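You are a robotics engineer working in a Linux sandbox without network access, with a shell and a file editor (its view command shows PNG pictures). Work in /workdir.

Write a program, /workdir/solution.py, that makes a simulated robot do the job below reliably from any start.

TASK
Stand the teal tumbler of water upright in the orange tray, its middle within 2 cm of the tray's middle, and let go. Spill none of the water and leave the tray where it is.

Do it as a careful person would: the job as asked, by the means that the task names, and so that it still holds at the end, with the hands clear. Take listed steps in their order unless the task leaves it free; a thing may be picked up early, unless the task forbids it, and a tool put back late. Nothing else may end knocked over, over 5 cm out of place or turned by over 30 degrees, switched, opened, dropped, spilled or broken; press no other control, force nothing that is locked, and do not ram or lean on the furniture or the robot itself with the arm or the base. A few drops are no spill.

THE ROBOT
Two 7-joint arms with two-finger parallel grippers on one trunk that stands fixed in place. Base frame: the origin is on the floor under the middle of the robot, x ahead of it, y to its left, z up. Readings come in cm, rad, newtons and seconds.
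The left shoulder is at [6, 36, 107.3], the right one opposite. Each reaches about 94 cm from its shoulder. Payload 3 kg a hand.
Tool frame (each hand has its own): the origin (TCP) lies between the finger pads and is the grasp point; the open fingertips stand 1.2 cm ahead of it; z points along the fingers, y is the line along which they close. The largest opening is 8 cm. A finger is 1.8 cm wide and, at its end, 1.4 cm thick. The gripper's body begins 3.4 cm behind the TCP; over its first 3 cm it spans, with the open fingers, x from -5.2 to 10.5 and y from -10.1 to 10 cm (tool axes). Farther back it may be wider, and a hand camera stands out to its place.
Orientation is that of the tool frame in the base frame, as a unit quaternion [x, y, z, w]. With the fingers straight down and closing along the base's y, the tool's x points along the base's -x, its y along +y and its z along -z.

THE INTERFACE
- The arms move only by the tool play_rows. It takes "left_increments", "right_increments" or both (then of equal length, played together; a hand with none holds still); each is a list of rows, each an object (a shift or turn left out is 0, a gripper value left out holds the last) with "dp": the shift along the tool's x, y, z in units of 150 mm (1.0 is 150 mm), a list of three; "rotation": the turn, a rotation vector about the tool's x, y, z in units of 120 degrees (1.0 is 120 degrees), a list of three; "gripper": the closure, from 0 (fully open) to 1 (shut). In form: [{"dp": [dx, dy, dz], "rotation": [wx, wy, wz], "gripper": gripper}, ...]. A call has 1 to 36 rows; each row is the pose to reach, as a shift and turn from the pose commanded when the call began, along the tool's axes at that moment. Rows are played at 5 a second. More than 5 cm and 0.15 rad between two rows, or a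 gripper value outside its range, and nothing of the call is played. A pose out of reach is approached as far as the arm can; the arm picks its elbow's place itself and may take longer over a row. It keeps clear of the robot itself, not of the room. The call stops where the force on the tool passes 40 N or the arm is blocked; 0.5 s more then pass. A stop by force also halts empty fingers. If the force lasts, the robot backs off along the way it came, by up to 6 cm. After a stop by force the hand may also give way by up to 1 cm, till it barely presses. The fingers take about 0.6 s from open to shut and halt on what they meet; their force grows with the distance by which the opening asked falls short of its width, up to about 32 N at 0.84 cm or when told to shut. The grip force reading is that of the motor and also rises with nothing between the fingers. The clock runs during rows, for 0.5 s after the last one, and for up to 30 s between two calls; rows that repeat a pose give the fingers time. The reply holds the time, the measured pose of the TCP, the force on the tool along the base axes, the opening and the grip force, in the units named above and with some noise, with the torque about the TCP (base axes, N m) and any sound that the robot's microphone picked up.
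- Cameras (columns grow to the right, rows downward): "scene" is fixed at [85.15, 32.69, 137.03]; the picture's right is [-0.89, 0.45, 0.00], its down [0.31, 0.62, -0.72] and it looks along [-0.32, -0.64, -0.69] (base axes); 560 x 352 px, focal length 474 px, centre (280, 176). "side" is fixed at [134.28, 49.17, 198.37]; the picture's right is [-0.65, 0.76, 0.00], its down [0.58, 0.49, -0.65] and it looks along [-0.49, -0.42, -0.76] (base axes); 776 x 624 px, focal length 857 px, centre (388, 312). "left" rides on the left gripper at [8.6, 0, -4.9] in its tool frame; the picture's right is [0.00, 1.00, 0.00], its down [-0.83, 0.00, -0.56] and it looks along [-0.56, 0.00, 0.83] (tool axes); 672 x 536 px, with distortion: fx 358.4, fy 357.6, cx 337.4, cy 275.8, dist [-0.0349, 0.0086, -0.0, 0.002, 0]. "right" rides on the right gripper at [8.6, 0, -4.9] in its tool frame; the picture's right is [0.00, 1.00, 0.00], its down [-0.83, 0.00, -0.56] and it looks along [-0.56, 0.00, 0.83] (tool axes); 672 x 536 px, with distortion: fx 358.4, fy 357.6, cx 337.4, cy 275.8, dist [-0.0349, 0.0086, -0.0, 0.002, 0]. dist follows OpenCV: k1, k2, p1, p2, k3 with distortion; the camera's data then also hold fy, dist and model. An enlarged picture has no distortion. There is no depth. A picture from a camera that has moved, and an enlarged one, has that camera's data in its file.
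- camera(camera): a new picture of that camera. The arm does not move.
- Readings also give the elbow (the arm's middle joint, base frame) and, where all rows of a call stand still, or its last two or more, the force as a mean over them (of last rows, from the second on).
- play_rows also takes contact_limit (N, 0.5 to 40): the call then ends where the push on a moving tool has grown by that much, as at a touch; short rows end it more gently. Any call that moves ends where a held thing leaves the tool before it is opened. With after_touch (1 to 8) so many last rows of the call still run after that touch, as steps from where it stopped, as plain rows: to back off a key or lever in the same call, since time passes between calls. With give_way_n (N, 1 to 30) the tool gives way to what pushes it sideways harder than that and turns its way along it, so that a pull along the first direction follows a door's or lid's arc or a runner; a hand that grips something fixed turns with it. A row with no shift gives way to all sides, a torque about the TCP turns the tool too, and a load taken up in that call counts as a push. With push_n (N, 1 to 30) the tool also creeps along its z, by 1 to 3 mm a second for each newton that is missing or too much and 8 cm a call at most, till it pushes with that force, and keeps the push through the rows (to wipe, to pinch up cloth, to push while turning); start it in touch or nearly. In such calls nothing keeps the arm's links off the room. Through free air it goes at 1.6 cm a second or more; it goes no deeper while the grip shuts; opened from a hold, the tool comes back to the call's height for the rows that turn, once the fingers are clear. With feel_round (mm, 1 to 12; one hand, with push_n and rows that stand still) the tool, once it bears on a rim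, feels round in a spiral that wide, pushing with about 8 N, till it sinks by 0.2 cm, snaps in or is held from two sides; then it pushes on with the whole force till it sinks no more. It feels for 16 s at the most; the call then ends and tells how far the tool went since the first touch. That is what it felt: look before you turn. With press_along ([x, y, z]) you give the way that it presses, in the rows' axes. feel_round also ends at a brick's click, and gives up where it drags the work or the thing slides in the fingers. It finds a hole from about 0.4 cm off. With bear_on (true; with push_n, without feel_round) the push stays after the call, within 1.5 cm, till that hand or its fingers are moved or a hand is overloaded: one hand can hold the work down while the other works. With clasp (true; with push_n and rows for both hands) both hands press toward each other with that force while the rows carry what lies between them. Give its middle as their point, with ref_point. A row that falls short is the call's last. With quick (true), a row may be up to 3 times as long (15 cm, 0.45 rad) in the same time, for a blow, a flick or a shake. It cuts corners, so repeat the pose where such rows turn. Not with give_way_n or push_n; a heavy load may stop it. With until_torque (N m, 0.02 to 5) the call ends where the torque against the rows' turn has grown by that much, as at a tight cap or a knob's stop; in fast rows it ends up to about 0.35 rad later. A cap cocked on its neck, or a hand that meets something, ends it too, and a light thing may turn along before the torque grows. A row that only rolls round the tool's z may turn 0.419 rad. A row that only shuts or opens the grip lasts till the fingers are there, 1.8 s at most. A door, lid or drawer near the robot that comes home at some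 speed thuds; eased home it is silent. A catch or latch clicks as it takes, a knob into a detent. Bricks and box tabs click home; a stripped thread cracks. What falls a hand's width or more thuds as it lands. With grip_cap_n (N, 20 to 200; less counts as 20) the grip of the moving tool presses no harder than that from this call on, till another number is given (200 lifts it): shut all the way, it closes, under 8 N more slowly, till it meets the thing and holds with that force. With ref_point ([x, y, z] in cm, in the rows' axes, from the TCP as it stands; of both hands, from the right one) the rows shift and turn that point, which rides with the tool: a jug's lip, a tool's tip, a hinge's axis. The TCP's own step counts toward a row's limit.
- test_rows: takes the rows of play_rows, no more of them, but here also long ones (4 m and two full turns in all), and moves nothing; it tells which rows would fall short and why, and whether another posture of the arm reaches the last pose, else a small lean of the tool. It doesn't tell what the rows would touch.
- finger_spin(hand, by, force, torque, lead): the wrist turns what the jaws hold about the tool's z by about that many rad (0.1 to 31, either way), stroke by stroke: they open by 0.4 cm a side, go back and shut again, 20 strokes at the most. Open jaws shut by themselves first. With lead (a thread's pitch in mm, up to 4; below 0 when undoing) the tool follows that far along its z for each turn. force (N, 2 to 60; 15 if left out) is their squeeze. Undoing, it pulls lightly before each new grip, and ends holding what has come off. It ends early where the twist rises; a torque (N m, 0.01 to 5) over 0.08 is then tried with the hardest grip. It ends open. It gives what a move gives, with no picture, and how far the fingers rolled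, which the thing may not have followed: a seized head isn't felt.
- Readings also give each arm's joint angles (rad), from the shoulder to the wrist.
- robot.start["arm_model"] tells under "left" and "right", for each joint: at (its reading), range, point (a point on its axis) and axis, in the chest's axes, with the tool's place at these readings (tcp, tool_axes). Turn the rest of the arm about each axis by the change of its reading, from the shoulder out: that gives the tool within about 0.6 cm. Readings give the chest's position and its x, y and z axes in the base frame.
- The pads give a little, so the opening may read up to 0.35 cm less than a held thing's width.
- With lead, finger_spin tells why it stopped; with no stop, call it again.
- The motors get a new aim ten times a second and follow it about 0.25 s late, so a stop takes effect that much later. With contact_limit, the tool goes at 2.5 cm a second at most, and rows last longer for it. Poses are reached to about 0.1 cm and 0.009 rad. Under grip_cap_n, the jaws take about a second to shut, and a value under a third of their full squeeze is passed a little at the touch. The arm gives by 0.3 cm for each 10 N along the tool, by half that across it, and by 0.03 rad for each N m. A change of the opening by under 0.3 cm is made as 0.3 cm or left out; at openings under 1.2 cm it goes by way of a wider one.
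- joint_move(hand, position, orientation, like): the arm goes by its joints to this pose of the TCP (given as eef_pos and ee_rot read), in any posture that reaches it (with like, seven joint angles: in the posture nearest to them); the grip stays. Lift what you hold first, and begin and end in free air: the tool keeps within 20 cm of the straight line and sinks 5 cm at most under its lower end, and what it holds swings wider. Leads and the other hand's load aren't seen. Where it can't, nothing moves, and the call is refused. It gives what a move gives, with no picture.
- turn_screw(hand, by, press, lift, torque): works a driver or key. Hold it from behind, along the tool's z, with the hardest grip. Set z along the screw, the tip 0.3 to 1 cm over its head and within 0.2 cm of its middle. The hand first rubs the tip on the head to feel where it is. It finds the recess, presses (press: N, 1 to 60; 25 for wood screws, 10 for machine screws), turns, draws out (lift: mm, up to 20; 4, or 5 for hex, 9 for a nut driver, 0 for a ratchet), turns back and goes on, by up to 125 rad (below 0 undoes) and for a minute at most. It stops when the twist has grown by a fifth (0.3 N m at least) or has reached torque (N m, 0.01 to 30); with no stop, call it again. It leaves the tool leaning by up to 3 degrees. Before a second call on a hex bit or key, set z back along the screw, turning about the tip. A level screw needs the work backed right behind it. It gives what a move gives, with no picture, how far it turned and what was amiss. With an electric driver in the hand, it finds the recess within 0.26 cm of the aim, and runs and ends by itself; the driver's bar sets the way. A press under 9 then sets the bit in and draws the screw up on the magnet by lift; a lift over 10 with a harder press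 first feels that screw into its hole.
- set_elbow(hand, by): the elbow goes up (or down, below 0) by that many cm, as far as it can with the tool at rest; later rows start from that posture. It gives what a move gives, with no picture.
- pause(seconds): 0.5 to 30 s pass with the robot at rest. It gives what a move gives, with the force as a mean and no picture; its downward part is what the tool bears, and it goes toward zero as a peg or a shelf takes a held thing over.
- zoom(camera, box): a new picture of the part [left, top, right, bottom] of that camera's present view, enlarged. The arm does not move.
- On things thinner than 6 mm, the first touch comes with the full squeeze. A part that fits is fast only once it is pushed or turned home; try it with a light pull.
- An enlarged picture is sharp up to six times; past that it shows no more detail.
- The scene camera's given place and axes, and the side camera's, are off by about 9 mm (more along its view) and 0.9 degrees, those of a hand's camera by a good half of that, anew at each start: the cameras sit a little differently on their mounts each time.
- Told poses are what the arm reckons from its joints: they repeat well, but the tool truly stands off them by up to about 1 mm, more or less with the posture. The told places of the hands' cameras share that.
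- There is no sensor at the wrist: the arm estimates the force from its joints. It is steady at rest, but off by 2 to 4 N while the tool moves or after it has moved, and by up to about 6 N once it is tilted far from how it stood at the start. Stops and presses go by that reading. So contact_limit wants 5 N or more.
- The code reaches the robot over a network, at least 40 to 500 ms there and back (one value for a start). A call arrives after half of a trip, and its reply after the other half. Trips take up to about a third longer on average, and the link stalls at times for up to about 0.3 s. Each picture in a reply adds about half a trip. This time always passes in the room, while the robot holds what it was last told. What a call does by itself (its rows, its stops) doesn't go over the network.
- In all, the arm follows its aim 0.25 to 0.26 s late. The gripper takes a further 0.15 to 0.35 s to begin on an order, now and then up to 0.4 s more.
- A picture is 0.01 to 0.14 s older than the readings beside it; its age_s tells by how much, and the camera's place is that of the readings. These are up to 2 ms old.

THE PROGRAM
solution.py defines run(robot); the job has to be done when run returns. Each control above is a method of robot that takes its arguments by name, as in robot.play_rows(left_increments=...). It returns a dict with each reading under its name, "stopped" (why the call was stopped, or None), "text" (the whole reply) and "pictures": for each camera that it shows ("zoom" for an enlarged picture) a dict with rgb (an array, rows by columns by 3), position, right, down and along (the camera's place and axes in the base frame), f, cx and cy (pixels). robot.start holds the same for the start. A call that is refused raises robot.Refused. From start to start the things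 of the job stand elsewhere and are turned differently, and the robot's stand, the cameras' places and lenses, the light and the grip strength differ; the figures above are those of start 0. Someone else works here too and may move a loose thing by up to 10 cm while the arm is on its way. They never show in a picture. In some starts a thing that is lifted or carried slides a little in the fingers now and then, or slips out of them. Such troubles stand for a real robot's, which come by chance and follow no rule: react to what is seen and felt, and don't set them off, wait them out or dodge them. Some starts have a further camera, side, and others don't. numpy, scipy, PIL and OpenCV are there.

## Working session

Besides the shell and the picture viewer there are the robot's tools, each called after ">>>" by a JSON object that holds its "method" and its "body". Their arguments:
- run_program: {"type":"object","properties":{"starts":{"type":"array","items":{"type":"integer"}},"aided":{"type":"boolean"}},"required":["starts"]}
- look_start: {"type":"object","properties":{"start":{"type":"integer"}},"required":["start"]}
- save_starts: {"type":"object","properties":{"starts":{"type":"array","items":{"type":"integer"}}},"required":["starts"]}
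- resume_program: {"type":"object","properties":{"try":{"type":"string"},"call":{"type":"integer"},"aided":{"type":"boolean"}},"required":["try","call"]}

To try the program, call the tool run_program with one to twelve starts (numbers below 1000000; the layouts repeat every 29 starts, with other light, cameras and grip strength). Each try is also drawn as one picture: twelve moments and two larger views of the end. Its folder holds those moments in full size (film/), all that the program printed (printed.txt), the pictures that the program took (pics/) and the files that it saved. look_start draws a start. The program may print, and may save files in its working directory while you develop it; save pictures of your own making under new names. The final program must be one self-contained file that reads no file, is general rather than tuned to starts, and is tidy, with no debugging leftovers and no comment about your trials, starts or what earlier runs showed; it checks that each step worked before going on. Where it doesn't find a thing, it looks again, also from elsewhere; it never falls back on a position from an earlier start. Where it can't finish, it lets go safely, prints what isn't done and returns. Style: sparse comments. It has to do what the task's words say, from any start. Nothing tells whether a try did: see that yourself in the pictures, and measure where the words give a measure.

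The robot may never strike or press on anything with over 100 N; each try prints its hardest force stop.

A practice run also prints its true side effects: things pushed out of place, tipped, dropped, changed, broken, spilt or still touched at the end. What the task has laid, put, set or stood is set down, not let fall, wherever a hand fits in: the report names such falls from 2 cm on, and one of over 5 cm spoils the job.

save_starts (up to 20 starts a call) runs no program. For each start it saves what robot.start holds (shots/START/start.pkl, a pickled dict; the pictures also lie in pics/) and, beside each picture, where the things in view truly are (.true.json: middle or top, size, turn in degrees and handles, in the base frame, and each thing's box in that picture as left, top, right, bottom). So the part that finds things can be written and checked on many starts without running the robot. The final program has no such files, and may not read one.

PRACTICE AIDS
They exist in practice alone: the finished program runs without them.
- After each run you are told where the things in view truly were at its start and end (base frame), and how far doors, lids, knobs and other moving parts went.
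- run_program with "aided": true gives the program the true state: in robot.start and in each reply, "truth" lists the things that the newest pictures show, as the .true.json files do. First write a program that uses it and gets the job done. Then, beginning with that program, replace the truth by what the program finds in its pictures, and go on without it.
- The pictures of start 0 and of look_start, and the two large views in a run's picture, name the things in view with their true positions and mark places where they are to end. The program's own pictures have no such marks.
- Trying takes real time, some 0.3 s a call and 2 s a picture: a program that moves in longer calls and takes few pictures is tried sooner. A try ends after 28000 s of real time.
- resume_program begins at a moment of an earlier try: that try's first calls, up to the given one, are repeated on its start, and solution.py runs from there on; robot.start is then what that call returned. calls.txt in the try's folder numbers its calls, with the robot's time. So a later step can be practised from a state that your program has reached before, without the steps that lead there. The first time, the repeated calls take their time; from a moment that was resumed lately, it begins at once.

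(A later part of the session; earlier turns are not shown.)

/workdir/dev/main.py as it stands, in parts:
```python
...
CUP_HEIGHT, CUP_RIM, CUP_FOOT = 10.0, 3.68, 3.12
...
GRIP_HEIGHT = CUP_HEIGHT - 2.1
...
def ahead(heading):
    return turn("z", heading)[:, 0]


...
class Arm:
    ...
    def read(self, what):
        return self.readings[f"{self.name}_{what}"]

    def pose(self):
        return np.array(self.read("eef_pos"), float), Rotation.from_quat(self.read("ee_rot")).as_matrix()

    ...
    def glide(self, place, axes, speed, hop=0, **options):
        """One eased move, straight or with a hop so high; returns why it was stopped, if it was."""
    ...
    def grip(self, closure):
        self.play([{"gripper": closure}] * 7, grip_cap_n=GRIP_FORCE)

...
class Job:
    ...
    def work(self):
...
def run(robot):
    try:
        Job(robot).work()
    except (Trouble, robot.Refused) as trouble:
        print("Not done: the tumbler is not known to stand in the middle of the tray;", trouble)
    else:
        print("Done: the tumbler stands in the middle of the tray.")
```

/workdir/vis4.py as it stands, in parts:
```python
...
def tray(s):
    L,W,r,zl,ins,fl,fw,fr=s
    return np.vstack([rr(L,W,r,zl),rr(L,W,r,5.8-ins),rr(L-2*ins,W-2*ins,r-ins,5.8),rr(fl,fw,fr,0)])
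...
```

```bash
cd /workdir && cat solution.py && ls runs | tail -15
```

```text
"""Stand the teal tumbler upright in the middle of the orange tray. Lengths in cm, angles in degrees."""
import cv2
import numpy as np
from scipy.optimize import least_squares
from scipy.spatial.transform import Rotation

UP = np.array([0.0, 0.0, 1.0])
CUP_HEIGHT, CUP_RIM, CUP_FOOT = 10.0, 3.68, 3.12
TRAY_LENGTH, TRAY_WIDTH, TRAY_HEIGHT, TRAY_FLOOR = 27.6, 21.2, 5.8, 0.4
SKIRTING = 1.0

CAMERA_PLACE = np.array([8.6, 0.0, -4.9])
CAMERA_AXES = np.array([[0, 1, 0], [-0.8271, 0, -0.5621], [-0.5621, 0, 0.8271]])
MOUNT_SPREAD = np.array([0.3, 0.3, 0.6, 0.4, 0.4, 0.4])

PITCH = 25  # keeps the palm off the wall, and off the rim at GRIP_HEIGHT
GRIP_HEIGHT = CUP_HEIGHT - 2.1
GRIP_FORCE = 20
LOOSE_SLIDE, FULL_SLIDE = 1.5, 3.4  # when the hold is too shallow, and when the rim reaches the fingertips
CARRY_HEIGHT = 4.0  # low, so that a dropped tumbler has not far to fall
CROSSING_HEIGHT = TRAY_HEIGHT + FULL_SLIDE + 0.5  # clears the rim even if the tumbler slides
BESIDE_TRAY = TRAY_LENGTH / 2 + CUP_RIM + 3.5
REACH = 70.8
TOLERANCE = 1.3
ATTEMPTS = 10


class Trouble(Exception):
    """A step did not work."""


def turn(axes, angles):
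    return Rotation.from_euler(axes, angles, degrees=True).as_matrix()


def ahead(heading):
    return turn("z", heading)[:, 0]


def tool_axes(heading, pitch=PITCH, roll=0):
    """Fingers down, leaning toward heading by pitch."""
    return turn("ZY", [heading, -pitch]) @ np.diag([-1.0, 1, -1]) @ turn("z", roll)


def flat_distance(a, b):
    return np.hypot(a[0] - b[0], a[1] - b[1])


def ease(share):
    return (1 - np.cos(np.pi * np.clip(share, 0, 1))) / 2


def ring(radius, z):
    angle = np.linspace(0, 2 * np.pi, 72, endpoint=False)
    return np.c_[radius * np.cos(angle), radius * np.sin(angle), np.full(72, z)]


def rounded_box(length, width, radius, z):
    arc = ring(radius, z)[1::2]
    corners = arc + np.sign(arc) * [length / 2 - radius, width / 2 - radius, 0]
    return np.vstack([corners] + [np.linspace(corners[i - 1], corners[i], 12) for i in (0, 9, 18, 27)])


CUP = np.vstack([ring(CUP_FOOT - 0.2, 0), ring(CUP_FOOT, 0.2),
                 ring(CUP_RIM, CUP_HEIGHT - 0.1), ring(CUP_RIM - 0.1, CUP_HEIGHT)])
TRAY = np.vstack([rounded_box(21.8, 15.8, 1.5, 0),
                  rounded_box(TRAY_LENGTH, TRAY_WIDTH, 2.2, TRAY_HEIGHT - 0.8),
                  rounded_box(TRAY_LENGTH, TRAY_WIDTH, 2.2, TRAY_HEIGHT - 0.4),
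                  rounded_box(TRAY_LENGTH - 1.5, TRAY_WIDTH - 1.5, 1.5, TRAY_HEIGHT)])


def cup_at(place):
    """place: the middle of the foot."""
    return CUP + place


def tray_at(pose):
    """pose: the middle of the foot, then the heading of the long side."""
    return TRAY @ turn("z", pose[3]).T + pose[:3]


def normals(polygon):
    side = np.roll(polygon, -1, axis=0) - polygon
    return np.c_[side[:, 1], -side[:, 0]] / (np.linalg.norm(side, axis=1, keepdims=True) + 1e-9)


def outside(polygon, pixels):
    """Signed distance of pixels from a convex polygon."""
    if len(polygon) < 3:
        return np.full(len(pixels), 1e3)
    normal = normals(polygon)
    return (pixels @ normal.T - (normal * polygon).sum(axis=1)).max(axis=1)


def find_patches(mask, least):
    """Borders of the big patches in a mask, the biggest first."""
    mask = cv2.morphologyEx(mask.astype(np.uint8), cv2.MORPH_OPEN, np.ones((3, 3), np.uint8))
    found = cv2.findContours(mask, cv2.RETR_EXTERNAL, cv2.CHAIN_APPROX_NONE)[0]
    found = sorted(found, key=cv2.contourArea, reverse=True)
    if not found or cv2.contourArea(found[0]) < least:
        return []
    return [patch[:, 0] for patch in found if cv2.contourArea(patch) > 0.1 * cv2.contourArea(found[0])]


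class View:
    """An undistorted picture with its camera and its teal and orange patches."""

    def __init__(self, picture, tool=None, mount=None):
        if tool is None:
            self.origin = np.array(picture["position"], float)
            axes = [picture["right"], picture["down"], picture["along"]]
        else:
            self.origin = tool[0] + tool[1] @ CAMERA_PLACE
            axes = CAMERA_AXES @ tool[1].T
        self.axes = Rotation.from_matrix(axes).as_matrix()
        self.mount = np.zeros(6) if mount is None else mount
        self.focal = np.array([picture["f"], picture.get("fy", picture["f"])])
        self.centre = np.array([picture["cx"], picture["cy"]])
        rgb = np.asarray(picture["rgb"], np.float32)
        self.size = np.array(rgb.shape[1::-1])
        if picture.get("dist") is not None:
            lens = np.diag([*self.focal, 1.0])
            lens[:2, 2] = self.centre
            maps = cv2.initUndistortRectifyMap(lens, np.array(picture["dist"], float), None, lens,
                                               rgb.shape[1::-1], cv2.CV_32FC1)
            rgb = cv2.remap(rgb, *maps, cv2.INTER_LINEAR, borderMode=cv2.BORDER_REPLICATE)
        self.rgb = rgb = cv2.GaussianBlur(rgb, (0, 0), 0.9)
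        log = np.log(rgb + 6)
        tint = log[..., 1:2] - log[..., [0, 2]]
        grey = (rgb.min(axis=2) > 35) & (np.abs(tint).max(axis=2) < 0.22)
        if grey.sum() > 2000:
            tint -= np.median(tint[grey], axis=0)
        teal = (tint[..., 0] > 0.2) & (np.abs(tint[..., 1]) < 0.14) & (rgb[..., 1] > 20)
        self.orange = orange = (tint[..., 0] < -0.75) & (rgb[..., 0] > 35)
        self.patches = {"teal": find_patches(teal, 150), "orange": find_patches(orange, 1000)}
        self.light = np.where(teal | orange, np.nan, log.mean(axis=2)).astype(np.float32)

    def within(self, pixels, margin):
        return np.all((pixels >= margin) & (pixels <= self.size - 1 - margin), axis=-1)

    def project(self, points):
        """Pixels of the points, and whether they lie before the camera."""
        local = ((points - self.origin) @ self.axes.T - self.mount[:3]) @ turn("xyz", self.mount[3:]).T
        return self.centre + self.focal * local[..., :2] / np.maximum(local[..., 2:], 0.5), local[..., 2] > 0.5

    def outline(self, points):
        pixels, before = self.project(points)
        pixels = pixels[before]
        if len(pixels) < 3:
            return pixels
        return pixels[cv2.convexHull(pixels.astype(np.float32), returnPoints=False)[:, 0]]

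    def guess(self, colour, area, height=None):
        """Rough place of a patch: at a known height, or else as far off as its size tells."""
        moments = cv2.moments(cv2.convexHull(self.patches[colour][0]))
        middle = np.array([moments["m10"], moments["m01"]]) / moments["m00"]
        ray = np.r_[(middle - self.centre) / self.focal, 1] @ self.axes
        if height is not None and ray[2] < -0.2:
            return self.origin + ray * (height - self.origin[2]) / ray[2]
        return self.origin + ray * self.focal[0] * np.sqrt(area / moments["m00"])

    def border(self, colour):
        """Pixels on the convex stretches of the patches' borders."""
        kept = np.vstack([patch[outside(cv2.convexHull(patch)[:, 0].astype(float), patch) > -2.5]
                          for patch in self.patches[colour]]).astype(float)
        kept = kept[self.within(kept, 4)]
        return kept[::len(kept) // 120 + 1]

    def edges(self, points, reach):
        """Sub-pixel edges near the outline where the tray does not hide it, and the number of places tried."""
        polygon = self.outline(points)
        if len(polygon) < 3:
            return np.zeros((0, 2)), 0
        length = np.r_[0, np.cumsum(np.linalg.norm(np.roll(polygon, -1, axis=0) - polygon, axis=1))]
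        at = np.linspace(0, length[-1], 160, endpoint=False)
        side = np.searchsorted(length, at, "right") - 1
        normal = normals(polygon)[side]
        pixels = polygon[side] + (at - length[side])[:, None] * np.c_[-normal[:, 1], normal[:, 0]]
        inner = (pixels - (reach + 4) * normal).clip(0, self.size - 1).astype(int)
        shown = self.within(pixels, reach + 2) & ~self.orange[inner[:, 1], inner[:, 0]]
        pixels, normal = pixels[shown], normal[shown]
        if not len(pixels):
            return pixels, 0
        offset = np.arange(-reach - 1, reach + 1.01, 0.5)
        lines = (pixels[:, None] + offset[:, None] * normal[:, None]).astype(np.float32)
        profile = np.sqrt(cv2.remap(self.rgb, lines, None, cv2.INTER_CUBIC).clip(0) + 4)
        change = profile[:, 2:] - profile[:, :-2]
        change = np.sqrt(change.mean(axis=2) ** 2 + 9 * change.var(axis=2))
        before, here, after, offset = change[:, :-2], change[:, 1:-1], change[:, 2:], offset[2:-2]
        score = (here >= before) * (here > after) * here * np.exp(-(offset / reach) ** 2)
        exact = offset + 0.25 * (before - after) / np.minimum(before - 2 * here + after, -1e-6)
        shift = exact[np.arange(len(pixels)), score.argmax(axis=1)]
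        return (pixels + shift[:, None] * normal)[score.max(axis=1) > 0.08], len(pixels)

    def patch_match(self, points, colour, outward, inward=np.inf):
        """Share of the patches' border that lies at most so many pixels off the outline."""
        if not self.patches[colour]:
            return 0.0
        gap = outside(self.outline(points), self.border(colour))
        return ((gap < outward) & (gap > -inward)).sum() / max(len(gap), 20)

    def orange_share(self, points):
        """Share of the outline's inside that is orange or out of the picture."""
        polygon = self.outline(points).astype(np.int32)
        inside = cv2.fillConvexPoly(np.zeros(self.orange.shape, np.uint8), polygon, 1) > 0
        return 1 - (inside & ~self.orange).sum() / max(cv2.contourArea(polygon), 1)

    def cup_match(self, points):
        """From 0 to 1: how well the outline follows edges and holds the teal patch."""
        found, tried = self.edges(points, 5)
        on_edges = np.exp(-(outside(self.outline(points), found) / 2.5) ** 2).sum() / max(tried, 30)
        return on_edges * (self.patch_match(points, "teal", 10) if self.patches["teal"] else 0.8)


def soften(gap, scale):
    return np.sign(gap) * np.sqrt(np.log1p((gap / scale) ** 2))


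def solve(shape, marks, loss, start, prior, spread):
    """Parameters that put the shape's outline on the marked pixels of each view, and the cost."""
    def residuals(steps):
        points = shape(prior + steps * spread)
        return np.concatenate([loss(outside(view.outline(points), pixels)) for view, pixels in marks] + [steps])

    result = least_squares(residuals, (start - prior) / spread, x_scale="jac", max_nfev=30, ftol=1e-4)
    return prior + result.x * spread, result.cost


def fit_patches(views, colour, shape, starts, spread, scales):
    """The best fit of a shape to the patches of a colour."""
    marks, fits = [(view, view.border(colour)) for view in views], []
    for start in starts:
        pose = start
        for scale in scales:
            # A border inside the outline may be that of something in front, so it counts for less.
            def loss(gap):
                return np.where(gap > 0, soften(gap, scale), 0.6 * soften(gap, 0.6 * scale))
            pose, cost = solve(shape, marks, loss, pose, start, np.array(spread))
        fits.append((cost + 0.05 * flat_distance(pose, starts[0]), pose))
    return min(fits, key=lambda fit: fit[0])[1]


def fit_edges(views, shape, starts, spread, reaches=(12, 6, 3), least=0.55):
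    """The best fit of the tumbler to the edges of all views, or None."""
    best, found = least, None
    for start in starts:
        pose = start
        for reach in reaches:
            marks = [(view, view.edges(shape(pose), reach)[0]) for view in views]
            pose = solve(shape, marks, lambda gap: 0.5 * soften(gap, reach / 6), pose, start, np.array(spread))[0]
        match = min(view.cup_match(shape(pose)) for view in views)
        if match > best:
            best, found = match, pose
        if match > 0.88:
            break
    return found


def find_tray(views, last=None):
    """The tray's pose, or None. A last pose gives its level and its rough heading."""
    views = [view for view in views if view.patches["orange"]]
    if not views:
        return None
    if last is None:
        starts = [np.r_[view.guess("orange", 450) - 3 * UP, heading] for view in views for heading in (0, 45, 90, 135)]
        spread, scales = [20, 20, 20, 60], (40, 15)
    else:
        starts = [last] + [np.r_[view.guess("orange", 450, last[2] + 3)[:2], last[2:]] for view in views]
        spread, scales = [10, 10, 0.03, 5], (40, 12, 4)
    pose = fit_patches(views, "orange", tray_at, starts, spread, scales)
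    slack = scales[-1] + 2
    return pose if max(view.patch_match(tray_at(pose), "orange", slack, slack) for view in views) > 0.6 else None


def find_cup(views, level, doubt):
    """The tumbler's rough place on a level known to within doubt, or None."""
    views = [view for view in views if view.patches["teal"]]
    if not views:
        return None
    starts = [np.r_[view.guess("teal", 70, level + CUP_HEIGHT / 2)[:2], level] for view in views]
    place = fit_patches(views, "teal", cup_at, starts, [20, 20, doubt], (30, 10))
    return place if max(view.patch_match(cup_at(place), "teal", 12) for view in views) > 0.7 else None


def measure_cup(view, last):
    """The exact place of the tumbler, upright on the level of its last place, or None."""
    starts = [place for place in (last, find_cup([view], last[2], 0.02)) if place is not None]
    return fit_edges([view], cup_at, starts, [5, 5, 0.07])


def find_cup_in_tray(view, tray):
    """The place of the tumbler, upright on the tray's floor, from where it hides the orange; or None."""
    spots = [tray[:3] + turn("z", tray[3]) @ [x, y, TRAY_FLOOR] for x in range(-8, 9) for y in range(-5, 6)]
    spots.sort(key=lambda spot: view.orange_share(cup_at(spot)))
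    place = fit_edges([view], cup_at, spots[:30], [5, 5, 0.3])
    return place if place is not None and view.orange_share(cup_at(place)) < 0.2 else None


def find_wall(views, cup, tray, headings):
    """Heading into the wall and its distance from the origin, from where the dark ledge ends; or None."""
    along, across = np.meshgrid(np.arange(-30, 30, 0.5), np.arange(0, 18, 0.15))
    best, wall = 16.0, None
    for heading in headings:
        inward = ahead(heading)
        near = cup + inward * ((tray[:3] - cup) @ inward + 4)
        grid = near + along[..., None] * np.cross(UP, inward) + across[..., None] * inward
        for view in views:
            pixels, before = view.project(grid)
            light = cv2.remap(view.light, pixels.astype(np.float32), None, cv2.INTER_LINEAR)
            light[~(before & view.within(pixels, 2))] = np.nan
            step = np.nan_to_num((light[4:] - light[:-4]).clip(0, 1.5)).sum(axis=1)
            if step.max() > best:
                best, wall = step.max(), (heading, near @ inward + across[step.argmax() + 2, 0] + SKIRTING)
    return wall


class Arm:
    def __init__(self, robot, name, side):
        self.robot, self.name, self.side = robot, name, side
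        self.shoulder = np.array([6.0, 36 * side, 107.3])
< truncated lines 322-390 >
... else hold[2]

    def touch_down(self, floor):
        """Lowers the held tumbler until it stands on the floor at this level."""
        level = floor + GRIP_HEIGHT
        for _ in range(4):
            if not self.holds():
                return
            here, axes = self.pose()
            self.glide(np.r_[here[:2], level - 0.8], axes, 0.6, contact_limit=5)
            height = self.pose()[0][2]
            # The force reading drifts, so a touch higher up counts only if the next push gets no lower.
            if height < level + 0.4 or height > here[2] - 0.35:
                return

    def release(self):
        """Opens the fingers and draws them back and up."""
        self.grip(0.0)
        if self.read("gripper_width") < 7.7:
            raise Trouble("the fingers did not open")
        forward = self.pose()[1][:, 2] * [1, 1, 0] / np.sin(np.radians(PITCH))
        self.shift(6 * UP - 7 * forward, 8)


class Job:
    def __init__(self, robot):
        self.robot = robot
        self.arms = [Arm(robot, "left", 1), Arm(robot, "right", -1)]
        self.cameras = [name for name in robot.start["pictures"] if name not in ("left", "right")]
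        self.watched = [View(robot.start["pictures"][name]) for name in self.cameras]
        self.cup = self.tray = self.wall = None
        self.seat = self.slide = 0.0

    def room(self, place):
        """Distance from the wall."""
        return self.wall[1] - place[:3] @ ahead(self.wall[0])

    def goal(self):
        return self.tray[:3] + TRAY_FLOOR * UP

    def in_tray(self, place):
        return np.all(np.abs((place - self.tray[:3]) @ turn("z", self.tray[3])) < [TRAY_LENGTH / 2, TRAY_WIDTH / 2, 5])

    def other(self, arm):
        return self.arms[arm is self.arms[0]]

    def stance(self, arm, place):
        """Cost and heading of the arm's best hold on a tumbler standing at place."""
        options = [(np.inf, self.wall[0])]
        for swing in range(-60, 61, 5):
            forward, sideways = np.abs(ahead(swing)[:2])
            bulge = max(2.85 * forward + 1.8 * sideways, 10 * sideways)
            stretch = arm.stretch(place + GRIP_HEIGHT * UP, tool_axes(self.wall[0] + swing))
            if stretch < REACH and (swing == 0 or bulge + 0.8 < self.room(place)):
                options.append((abs(swing) / 8 + max(0, stretch - REACH + 3), self.wall[0] + swing))
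        return min(options)

    def ledge_spots(self):
        """Free places on the ledge, from beside the tray to the tumbler."""
        inward = ahead(self.wall[0])
        along = np.cross(UP, inward)
        gap = (self.cup - self.tray[:3]) @ along
        return [self.tray[:3] + inward * (self.room(self.tray) - 8) + along * np.sign(gap) * distance
                for distance in np.arange(BESIDE_TRAY, max(abs(gap), BESIDE_TRAY + 1), 2)]

    def plan(self):
        """The arm that carries the tumbler and where to: the tray, or a spot on the ledge for the other arm."""
        goal = self.goal()
        options = []
        for arm in self.arms:
            fetch = self.stance(arm, self.cup)[0]
            options.append((fetch + self.stance(arm, goal)[0], arm, goal))
            deliver = self.stance(self.other(arm), goal)[0]
            for spot in [] if self.in_tray(self.cup) else self.ledge_spots():
                handover = self.stance(arm, spot)[0] + self.stance(self.other(arm), spot)[0]
                options.append((100 + fetch + handover + deliver, arm, spot))
        cost, arm, target = min(options, key=lambda option: option[0])
        return (arm, target) if np.isfinite(cost) else (None, None)

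    def travel(self, arm, place, axes):
        """Moves high up and away from the wall where the way is long."""
        here, now = arm.pose()
        if flat_distance(here, place) > 15:
            top = max(here[2], place[2])
            back = max(0, 18 - self.room(here)) * ahead(self.wall[0]) if self.wall else 0
            clear = arm.reachable(np.r_[here[:2], top] - back, now)
            if np.linalg.norm(clear - here) > 1:
                arm.move(clear, now)
            if top > place[2] + 2:
                arm.move(arm.reachable(np.r_[place[:2], top], axes), axes)
        arm.move(arm.reachable(place, axes), axes)

    def park(self, arm, swing=0, pitch=0):
        place, axes = np.array([42.0, 36 * arm.side, 103]), tool_axes(swing * arm.side, pitch)
        here, now = arm.pose()
        if np.linalg.norm(here - place) > 1 or not np.allclose(now, axes, atol=0.05):
            self.travel(arm, place, axes)

    def fixed_views(self):
        return [View(self.robot.camera(camera=name)["pictures"][name]) for name in self.cameras]

    def survey(self, views=None):
        """Finds the tray, the tumbler and the wall roughly, looking from elsewhere until all are seen."""
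        for lookout in (None, (0, 0), (-35, 20), (35, 20)):
            if lookout:
                for arm in self.arms:
                    self.park(arm, *lookout)
            if lookout or not views:
                views = self.fixed_views() + [arm.look() for arm in self.arms]
            tray = find_tray(views)
            cup = None if tray is None else find_cup(views, tray[2], 0.3)
            if cup is None:
                continue
            bearing = np.degrees(np.arctan2(cup[1] + tray[1], cup[0] + tray[0]))
            wall = self.wall or find_wall(views, cup, tray, np.arange(bearing - 70, bearing + 70, 2))
            if wall:
                self.cup, self.tray, self.wall = cup, tray, wall
                return
        if tray is None or not self.wall:
            raise Trouble("the tumbler and the tray were not both found on the ledge")
        # Shaded inside the tray, the tumbler may show no teal at all, so that is where to look closely.
        self.tray = tray
        self.cup = self.goal()

    def look_from(self, arm, place, front, above, pitch, roll=0):
        """A picture with the hand so far in front of a tumbler at place, and above its rim."""
        front += max(0, CUP_RIM - self.room(place))
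        place = place - front * ahead(self.wall[0]) + (CUP_HEIGHT + above) * UP
        self.travel(arm, place, tool_axes(self.wall[0], pitch, roll))
        return arm.look()

    def inspect(self, arm):
        """Measures the tray, the tumbler from several sides, and how the hand's camera sits on its mount."""
        def shape(x):
            arm.mount[:] = x[3:]
            return cup_at(x[:3])

        reaches_tray = np.isfinite(self.stance(arm, self.goal())[0])
        tray_views = [self.look_from(arm, self.goal(), 14, 12, 0)] if reaches_tray else []
        views = [self.look_from(arm, self.cup, 14, 12, 0)]
        rough = find_cup(views, self.cup[2], 0.3)
        if rough is None or flat_distance(rough, self.tray) < TRAY_LENGTH / 2:
            rough = find_cup_in_tray(views[0], self.tray)
        if rough is None:
            raise Trouble("the tumbler was not seen standing where it was expected")
        self.cup = rough
        views += [self.look_from(arm, self.cup, *pose) for pose in ((10, 7, 20, 30), (10, 7, 20, -30), (9, 4, 42))]
        mount = arm.mount.copy()
        starts = [np.r_[place, mount] for place in (rough, find_cup(views, rough[2], 3)) if place is not None]
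        found = fit_edges(views, shape, starts, np.r_[5, 5, 5, MOUNT_SPREAD], (16, 10, 5, 3))
        arm.mount[:] = mount if found is None else found[3:]
        if found is None:
            raise Trouble("the tumbler was not seen standing still and upright")
        self.cup = found[:3]
        self.tray[2] = self.cup[2] - TRAY_FLOOR * self.in_tray(self.cup)
        if reaches_tray and not self.update_tray(tray_views):
            raise Trouble("the tray is not where it was seen")
        headings = self.wall[0] + np.arange(-4, 4.1, 0.5)
        self.wall = find_wall(views, np.r_[self.cup[:2], self.tray[2]], self.tray, headings) or self.wall

    def update_tray(self, views, slack=0):
        """Whether the tray is seen. Its known pose is kept where the views agree with it to within slack."""
        tray = find_tray(views, self.tray)
        if tray is not None and flat_distance(tray, self.tray) >= slack:
            self.tray = tray
        return tray is not None

    def watch_tray(self):
        """Raises Trouble if the fixed cameras, each against its own earlier picture, show the tray moved."""
        earlier, self.watched = self.watched, self.fixed_views()
        poses = [[find_tray([view], self.tray) for view in pair] for pair in zip(earlier, self.watched)]
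        shifts = [flat_distance(old, new) for old, new in poses if old is not None and new is not None]
        if min(shifts, default=0) > 2:
            raise Trouble("the tray has moved")

    def grasp(self, arm):
        """Slides the open fingers round the tumbler from the front, looking at every stage, and shuts them."""
        heading = self.stance(arm, self.cup)[1]
        axes = tool_axes(heading)
        for front, above, speed in ((6, 4.5, 12), (6, 0, 8), (2.5, 0, 4), (0, 0, 2.5)):
            arm.move(self.cup + (GRIP_HEIGHT + above) * UP - front * ahead(heading), axes, speed)
            view = arm.look()
            seen = measure_cup(view, self.cup)
            if seen is None or flat_distance(seen, self.cup) > (1.0 if front > 5 else 0.5):
                raise Trouble("the tumbler has moved")
            sideways = np.cross(UP, ahead(heading))
            self.cup = self.cup + sideways * ((seen - self.cup) @ sideways)
        arm.grip(1.0)
        self.slide, depth = 0.0, arm.see_hold(arm.look())
        if depth is None:
            raise Trouble("the fingers did not shut on the tumbler")
        self.seat = depth

    def bring(self, arm, place, hop=0):
        """Carries the tumbler to over place; there looks at the hold and at the tray."""
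        axes = tool_axes(self.stance(arm, place)[1])
        arm.move(place + (CARRY_HEIGHT + GRIP_HEIGHT) * UP, axes, 15, hop=hop)
        self.cup = place
        view = arm.look()
        if not arm.holds():
            raise Trouble("the tumbler slipped out of the fingers")
        depth = arm.see_hold(view)
        self.slide = FULL_SLIDE if depth is None else depth - self.seat
        if self.in_tray(place):
            self.update_tray([view], TOLERANCE)
        elif (tray := find_tray([view], self.tray)) is None:
            self.watch_tray()
        elif flat_distance(tray, self.tray) > 3:
            raise Trouble("the tray has moved")

    def carry(self, arm, target):
        """Takes the tumbler to over its target, or only up to the tray if the hold has become too shallow."""
        self.watch_tray()
        off_wall = max(0, CUP_RIM + 1.5 - self.room(self.cup)) * ahead(self.wall[0])
        arm.shift(CARRY_HEIGHT * UP - off_wall, 7)
        if self.in_tray(self.cup) == self.in_tray(target):
            self.bring(arm, target)
        else:
            beside = self.ledge_spots()[0]
            if flat_distance(self.cup, beside) > 1:
                self.bring(arm, beside)
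            if self.slide < LOOSE_SLIDE:
                self.bring(arm, target, hop=CROSSING_HEIGHT - CARRY_HEIGHT)
        if self.in_tray(self.cup) and flat_distance(self.cup, self.tray) > 0.3:
            self.bring(arm, self.goal())

    def set_down(self, arm):
        standing = self.cup + GRIP_HEIGHT * UP
        stopped = arm.glide(standing + (self.slide + 1.2) * UP, arm.pose()[1], 6, contact_limit=12)
        if stopped and arm.pose()[0][2] > standing[2] + FULL_SLIDE + 1:
            raise Trouble(f"the tumbler did not get down ({stopped})")
        arm.touch_down(self.cup[2])
        if not arm.holds():
            raise Trouble("the tumbler slipped out of the fingers")
        arm.release()

    def check(self, arm):
        """Whether the tumbler is seen upright in the middle of the tray."""
        view = self.look_from(arm, self.cup, 14, 12, 0)
        seen = find_cup_in_tray(view, self.tray) if self.update_tray([view]) else None
        if seen is None:
            return False
        self.cup = seen
        return flat_distance(self.cup, self.tray) < TOLERANCE

    def put_back(self, arm):
        here, axes = arm.pose()
        if flat_distance(here, self.cup) > 2.5:
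            top = self.tray[2] + CROSSING_HEIGHT + GRIP_HEIGHT
            arm.move(np.r_[here[:2], top], axes, 6)
            arm.move(np.r_[self.cup[:2], top], tool_axes(self.stance(arm, self.cup)[1]), 12)
        if arm.pose()[0][2] > self.cup[2] + GRIP_HEIGHT + 0.5:
            self.set_down(arm)
        else:
            arm.release()

    def recover(self, arm):
        """Sets a held tumbler down, if possible at its last halt; leaves the hand open and clear."""
        arm.settle()
        try:
            if arm.holds():
                self.put_back(arm)
        except (Trouble, self.robot.Refused):
            if arm.holds():
                arm.touch_down(self.cup[2])
            if arm.holds():
                arm.grip(0.0)
        # Fingers that shut on nothing may be inside the rim, so they rise before they open.
        here, axes = arm.pose()
        clear = self.cup[2] + CUP_HEIGHT + 5
        if here[2] < clear:
            arm.glide(np.r_[here[:2], clear] - 1.5 * ahead(self.wall[0]), axes, 6)
        if arm.read("gripper_width") < 7.7:
            arm.grip(0.0)

    def attempt(self, arm):
        """Moves the tumbler once if need be; whether it then stands in the middle of the tray."""
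        self.park(self.other(arm))
        self.inspect(arm)
        if flat_distance(self.cup, self.tray) > TOLERANCE:
            carrier, target = self.plan()
            if carrier is None:
                raise Trouble("the tumbler or the tray is out of reach")
            if carrier is not arm:
                return False
            self.grasp(arm)
            self.carry(arm, target)
            self.set_down(arm)
        return self.in_tray(self.cup) and self.check(arm)

    def work(self):
        self.survey(self.watched + [View(self.robot.start["pictures"][arm.name]) for arm in self.arms])
        for _ in range(ATTEMPTS):
            arm = self.plan()[0] or min(self.arms, key=lambda arm: np.linalg.norm(self.cup - arm.shoulder))
            try:
                if self.attempt(arm):
                    return
            except (Trouble, self.robot.Refused) as trouble:
                print("Setback:", trouble)
                self.recover(arm)
                self.survey()
        raise Trouble("no attempt is left")


def run(robot):
    try:
        Job(robot).work()
    except (Trouble, robot.Refused) as trouble:
        print("Not done: the tumbler is not known to stand in the middle of the tray;", trouble)
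    else:
        print("Done: the tumbler stands in the middle of the tray.")
021_start214
021_start215
021_start216
021_start217
021_start218
021_start219
021_start220
022_start221
022_start222
022_start223
022_start224
022_start225
022_start226
022_start227
022_start228
```

```bash
cd /workdir && ls runs/022_start226 && cat runs/022_start226/printed.txt && cut -c1-260 runs/022_start226/calls.txt
```

```text
calls.txt
film
film.png
pics
printed.txt
solution.py
Setback: the right hand did not get there (stopped in row 14 (right hand): the held thing left the tool; the commanded pose is now the measured one)
Done: the tumbler stands in the middle of the tray.
1 3.3 s play_rows
2 6.1 s play_rows
3 10.2 s play_rows
4 11.4 s play_rows
5 12.4 s pause
6 12.5 s camera
7 14.9 s play_rows
8 16.0 s pause
9 16.0 s camera
10 18.6 s play_rows
11 19.7 s pause
12 19.7 s camera
13 23.2 s play_rows
14 24.2 s pause
15 24.3 s camera
16 26.7 s play_rows
17 27.8 s pause
18 27.8 s camera
19 29.6 s play_rows
20 30.7 s pause
21 30.8 s camera
22 32.5 s play_rows
23 33.5 s pause
24 33.6 s camera
25 35.6 s play_rows
26 36.7 s pause
27 36.7 s camera
28 39.2 s play_rows
29 40.2 s pause
30 40.3 s camera
31 43.0 s play_rows
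32 44.0 s pause
33 44.1 s camera
34 44.2 s camera
35 44.3 s camera
36 46.2 s play_rows
37 47.5 s play_rows
38 48.6 s pause
39 48.6 s camera
40 48.8 s camera
41 48.9 s camera
42 53.2 s play_rows
43 54.2 s pause
44 56.4 s play_rows
45 59.4 s play_rows
46 59.4 s camera
47 59.5 s camera
48 60.7 s pause
49 60.7 s camera
50 61.9 s pause
51 61.9 s camera
52 64.9 s play_rows
53 66.0 s pause
54 66.1 s camera
55 67.3 s play_rows
56 68.4 s pause
57 68.4 s camera
58 70.8 s play_rows
59 71.9 s pause
60 72.0 s camera
61 75.4 s play_rows
62 76.5 s pause
63 76.5 s camera
64 78.9 s play_rows
65 80.0 s pause
66 80.0 s camera
67 82.4 s play_rows
68 83.5 s pause
69 83.5 s camera
70 85.2 s play_rows
71 86.3 s pause
72 86.4 s camera
73 88.4 s play_rows
74 89.7 s pause
75 89.7 s camera
76 92.0 s play_rows
77 93.0 s pause
78 93.1 s camera
79 96.0 s play_rows
80 97.0 s pause
81 97.1 s camera
82 97.3 s camera
83 97.4 s camera
84 99.2 s play_rows
85 100.3 s play_rows
86 101.4 s pause
87 101.4 s camera
88 103.3 s play_rows
89 107.9 s play_rows
90 110.2 s play_rows
91 112.8 s play_rows
92 114.5 s play_rows
93 115.6 s pause
94 115.6 s camera
```

View /workdir/runs/022_start226/film.png

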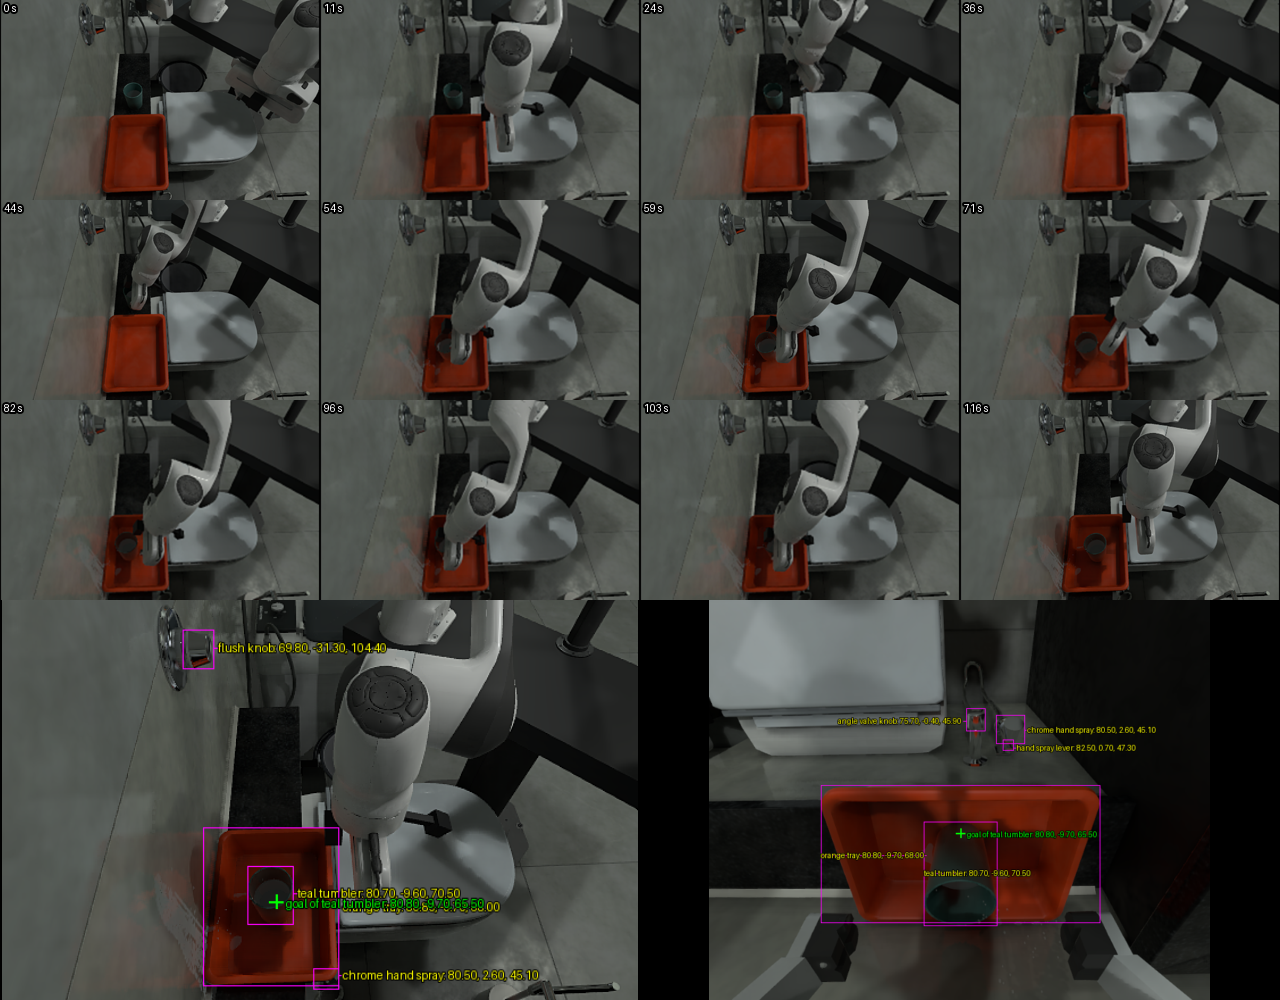

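```bash
cd /workdir && sed -n 268,400p solution.py; diff solution.py dev/main.py && echo same; ls dev; cat dev/mk.sh
```

```text
        starts = [last] + [np.r_[view.guess("orange", 450, last[2] + 3)[:2], last[2:]] for view in views]
        spread, scales = [10, 10, 0.03, 5], (40, 12, 4)
    pose = fit_patches(views, "orange", tray_at, starts, spread, scales)
    slack = scales[-1] + 2
    return pose if max(view.patch_match(tray_at(pose), "orange", slack, slack) for view in views) > 0.6 else None


def find_cup(views, level, doubt):
    """The tumbler's rough place on a level known to within doubt, or None."""
    views = [view for view in views if view.patches["teal"]]
    if not views:
        return None
    starts = [np.r_[view.guess("teal", 70, level + CUP_HEIGHT / 2)[:2], level] for view in views]
    place = fit_patches(views, "teal", cup_at, starts, [20, 20, doubt], (30, 10))
    return place if max(view.patch_match(cup_at(place), "teal", 12) for view in views) > 0.7 else None


def measure_cup(view, last):
    """The exact place of the tumbler, upright on the level of its last place, or None."""
    starts = [place for place in (last, find_cup([view], last[2], 0.02)) if place is not None]
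    return fit_edges([view], cup_at, starts, [5, 5, 0.07])


def find_cup_in_tray(view, tray):
    """The place of the tumbler, upright on the tray's floor, from where it hides the orange; or None."""
    spots = [tray[:3] + turn("z", tray[3]) @ [x, y, TRAY_FLOOR] for x in range(-8, 9) for y in range(-5, 6)]
    spots.sort(key=lambda spot: view.orange_share(cup_at(spot)))
    place = fit_edges([view], cup_at, spots[:30], [5, 5, 0.3])
    return place if place is not None and view.orange_share(cup_at(place)) < 0.2 else None


def find_wall(views, cup, tray, headings):
    """Heading into the wall and its distance from the origin, from where the dark ledge ends; or None."""
    along, across = np.meshgrid(np.arange(-30, 30, 0.5), np.arange(0, 18, 0.15))
    best, wall = 16.0, None
    for heading in headings:
        inward = ahead(heading)
        near = cup + inward * ((tray[:3] - cup) @ inward + 4)
        grid = near + along[..., None] * np.cross(UP, inward) + across[..., None] * inward
        for view in views:
            pixels, before = view.project(grid)
            light = cv2.remap(view.light, pixels.astype(np.float32), None, cv2.INTER_LINEAR)
            light[~(before & view.within(pixels, 2))] = np.nan
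            step = np.nan_to_num((light[4:] - light[:-4]).clip(0, 1.5)).sum(axis=1)
            if step.max() > best:
                best, wall = step.max(), (heading, near @ inward + across[step.argmax() + 2, 0] + SKIRTING)
    return wall


class Arm:
    def __init__(self, robot, name, side):
        self.robot, self.name, self.side = robot, name, side
        self.shoulder = np.array([6.0, 36 * side, 107.3])
        self.readings = robot.start
        self.mount = np.zeros(6)

    def read(self, what):
        return self.readings[f"{self.name}_{what}"]

    def pose(self):
        return np.array(self.read("eef_pos"), float), Rotation.from_quat(self.read("ee_rot")).as_matrix()

    def holds(self):
        return abs(self.read("gripper_width") - 7.1) < 0.5 and self.read("finger_force") > 8

    def stretch(self, place, axes):
        """Distance from the shoulder to the wrist at this pose of the tool."""
        span = place - 20.7 * axes[:, 2] - self.shoulder
        return np.hypot(span @ axes[:, 2], np.linalg.norm(span @ axes[:, :2]) - 8.8)

    def reachable(self, place, axes):
        """The place, drawn toward the shoulder as far as need be."""
        for _ in range(15):
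            if self.stretch(place, axes) > REACH:
                place = place + (self.shoulder - place) * [0.01, 0.01, 0]
        return place

    def play(self, rows, **options):
        self.readings = self.robot.play_rows(**{f"{self.name}_increments": rows}, **options)
        return self.readings["stopped"]

    def glide(self, place, axes, speed, hop=0, **options):
        """One eased move, straight or with a hop so high; returns why it was stopped, if it was."""
        here, now = self.pose()
        spin = np.degrees(Rotation.from_matrix(now.T @ axes).as_rotvec())
        seconds = np.pi / 2 * max(np.linalg.norm(place - here) / speed, np.linalg.norm(spin) / 35)
        count = int(np.clip(np.ceil(5 * seconds), 3, 33))
        rows = []
        for row in range(-2 if hop else 1, count + 1):
            progress = ease(row / count)
            rise = hop * (ease((row + 3) / 5) - ease((row / count - 0.65) / 0.35))
            shift = ((place - here) * progress + rise * UP) @ now
            rows.append({"dp": (shift / 15).tolist(), "rotation": (spin * progress / 120).tolist()})
        return self.play(rows, **options)

    def move(self, place, axes, speed=20, **options):
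        stopped = self.glide(place, axes, speed, **options)
        if stopped or np.linalg.norm(self.pose()[0] - place) > 1:
            raise Trouble(f"the {self.name} hand did not get there ({stopped or 'out of reach'})")

    def shift(self, by, speed):
        here, axes = self.pose()
        self.move(here + by, axes, speed)

    def grip(self, closure):
        self.play([{"gripper": closure}] * 7, grip_cap_n=GRIP_FORCE)

    def settle(self):
        self.readings = self.robot.pause(seconds=0.5)

    def look(self):
        self.settle()
        return View(self.robot.camera(camera=self.name)["pictures"][self.name], self.pose(), self.mount)

    def see_hold(self, view):
        """How far under the TCP the held tumbler's foot is; None if it is not held or not clearly seen."""
        def shape(x):
            return cup_at([x[0], x[1], -x[2]]) @ turn("xy", x[3:]).T + self.pose()[0]

        starts = [np.array([0, 0, GRIP_HEIGHT + slide, 0, 0]) for slide in np.arange(0, FULL_SLIDE, 0.3)]
        hold = fit_edges([view], shape, starts, [0.15, 0.15, 1, 5, 5], least=0.7) if self.holds() else None
        return None if hold is None else hold[2]

    def touch_down(self, floor):
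        """Lowers the held tumbler until it stands on the floor at this level."""
        level = floor + GRIP_HEIGHT
        for _ in range(4):
            if not self.holds():
                return
            here, axes = self.pose()
            self.glide(np.r_[here[:2], level - 0.8], axes, 0.6, contact_limit=5)
            height = self.pose()[0][2]
            # The force reading drifts, so a touch higher up counts only if the next push gets no lower.
same
drop.py
ends.png
h2.pkl
holds.pkl
hooks.py
inject.py
main.py
main_v2.py
main_v3.py
main_v4.py
main_v5.py
mk.sh
o1.png
o2.png
part1.py
sum.py
t_cal.py
t_h2.py
t_h3.py
t_hold.py
t_holds.py
t_intray.py
t_log.py
t_meas.py
t_meas2.py
t_show.py
t_start.py
t_watch.py
#!/bin/bash
cd /workdir
if [ -z "$1" ]; then cat dev/main.py dev/hooks.py > solution.py
else cat dev/main.py dev/hooks.py > solution.py; sed "s/= KINDS/= '$1'.split(',')/" dev/inject.py >> solution.py; fi
python -c "import solution"
```

```bash
cd /workdir && for d in runs/02[0-2]_start2*; do echo "== $d"; cat $d/printed.txt; done
```

```text
== runs/020_start200
Setback: the right hand did not get there (stopped in row 5 (right hand): the held thing left the tool; the commanded pose is now the measured one)
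Done: the tumbler stands in the middle of the tray.
== runs/020_start201
Done: the tumbler stands in the middle of the tray.
== runs/020_start202
Done: the tumbler stands in the middle of the tray.
== runs/020_start203
Done: the tumbler stands in the middle of the tray.
== runs/020_start204
Setback: the right hand did not get there (stopped in row 5 (right hand): the held thing left the tool; the commanded pose is now the measured one)
Done: the tumbler stands in the middle of the tray.
== runs/020_start205
Done: the tumbler stands in the middle of the tray.
== runs/020_start206
Done: the tumbler stands in the middle of the tray.
== runs/020_start207
Done: the tumbler stands in the middle of the tray.
== runs/020_start208
Done: the tumbler stands in the middle of the tray.
== runs/020_start209
Done: the tumbler stands in the middle of the tray.
== runs/020_start210
Done: the tumbler stands in the middle of the tray.
== runs/020_start211
Done: the tumbler stands in the middle of the tray.
== runs/021_start212
Setback: the left hand did not get there (stopped in row 6 (left hand): the held thing left the tool; the commanded pose is now the measured one)
Setback: the left hand did not get there (stopped in row 7 (left hand): the held thing left the tool; the commanded pose is now the measured one)
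Done: the tumbler stands in the middle of the tray.
== runs/021_start213
Done: the tumbler stands in the middle of the tray.
== runs/021_start214
Done: the tumbler stands in the middle of the tray.
== runs/021_start215
Done: the tumbler stands in the middle of the tray.
== runs/021_start216
Done: the tumbler stands in the middle of the tray.
== runs/021_start217
Done: the tumbler stands in the middle of the tray.
== runs/021_start218
Done: the tumbler stands in the middle of the tray.
== runs/021_start219
Done: the tumbler stands in the middle of the tray.
== runs/021_start220
Done: the tumbler stands in the middle of the tray.
== runs/022_start221
Setback: the left hand did not get there (stopped in row 3 (left hand): the held thing left the tool; the commanded pose is now the measured one)
Done: the tumbler stands in the middle of the tray.
== runs/022_start222
Done: the tumbler stands in the middle of the tray.
== runs/022_start223
Setback: the right hand did not get there (stopped in row 5 (right hand): the held thing left the tool; the commanded pose is now the measured one)
Setback: the right hand did not get there (stopped in row 5 (right hand): the held thing left the tool; the commanded pose is now the measured one)
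Done: the tumbler stands in the middle of the tray.
== runs/022_start224
Done: the tumbler stands in the middle of the tray.
== runs/022_start225
Done: the tumbler stands in the middle of the tray.
== runs/022_start226
Setback: the right hand did not get there (stopped in row 14 (right hand): the held thing left the tool; the commanded pose is now the measured one)
Done: the tumbler stands in the middle of the tray.
== runs/022_start227
Done: the tumbler stands in the middle of the tray.
== runs/022_start228
Done: the tumbler stands in the middle of the tray.
```

```bash
cd /workdir && cp dev/main.py dev/main_v6.py && python - <<'EOF'
p='dev/main.py'
s=open(p).read()
def rep(a,b):
    global s
    assert s.count(a)==1,(a,s.count(a))
    s=s.replace(a,b)
rep("        self.seat = self.slide = 0.0\n","        self.seat = self.slide = self.fall = 0.0\n")
rep('''        # Fingers that shut on nothing may be inside the rim, so they rise before they open.
        here, axes = arm.pose()
        clear = self.cup[2] + CUP_HEIGHT + 5
        if here[2] < clear:
            arm.glide(np.r_[here[:2], clear] - 1.5 * ahead(self.wall[0]), axes, 6)
        if arm.read("gripper_width") < 7.7:
            arm.grip(0.0)
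''','''        here, axes = arm.pose()
        shut_on_nothing = arm.read("gripper_width") < 7.7
        # Such fingers may be inside the rim, so they rise before they open.
        clear = self.cup[2] + CUP_HEIGHT + 5
        if here[2] < clear:
            arm.glide(np.r_[here[:2], clear] - 1.5 * ahead(self.wall[0]), axes, 6)
        if shut_on_nothing:
            self.fall = max(self.fall, here[2] - GRIP_HEIGHT - self.cup[2])
            arm.grip(0.0)
''')
rep('''def run(robot):
    try:
        Job(robot).work()
    except (Trouble, robot.Refused) as trouble:
        print("Not done: the tumbler is not known to stand in the middle of the tray;", trouble)
    else:
        print("Done: the tumbler stands in the middle of the tray.")
''','''def run(robot):
    job = Job(robot)
    try:
        job.work()
    except (Trouble, robot.Refused) as trouble:
        print("Not done: the tumbler is not known to stand in the middle of the tray;", trouble)
    else:
        print("The tumbler stands in the middle of the tray.")
    if job.fall > 1:
        print(f"It was dropped on the way, from up to about {job.fall:.0f} cm, so water may have been spilt.")
''')
open(p,'w').write(s)
EOF
cp dev/main.py solution.py && python -c "import solution" && diff dev/main_v6.py solution.py; awk 'length>120' solution.py
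```

```text
420c420
<         self.seat = self.slide = 0.0
---
>         self.seat = self.slide = self.fall = 0.0
656d655
<         # Fingers that shut on nothing may be inside the rim, so they rise before they open.
657a657,658
>         shut_on_nothing = arm.read("gripper_width") < 7.7
>         # Such fingers may be inside the rim, so they rise before they open.
661c662,663
<         if arm.read("gripper_width") < 7.7:
---
>         if shut_on_nothing:
>             self.fall = max(self.fall, here[2] - GRIP_HEIGHT - self.cup[2])
693a696
>     job = Job(robot)
695c698
<         Job(robot).work()
---
>         job.work()
699c702,704
<         print("Done: the tumbler stands in the middle of the tray.")
---
>         print("The tumbler stands in the middle of the tray.")
>     if job.fall > 1:
>         print(f"It was dropped on the way, from up to about {job.fall:.0f} cm, so water may have been spilt.")
```

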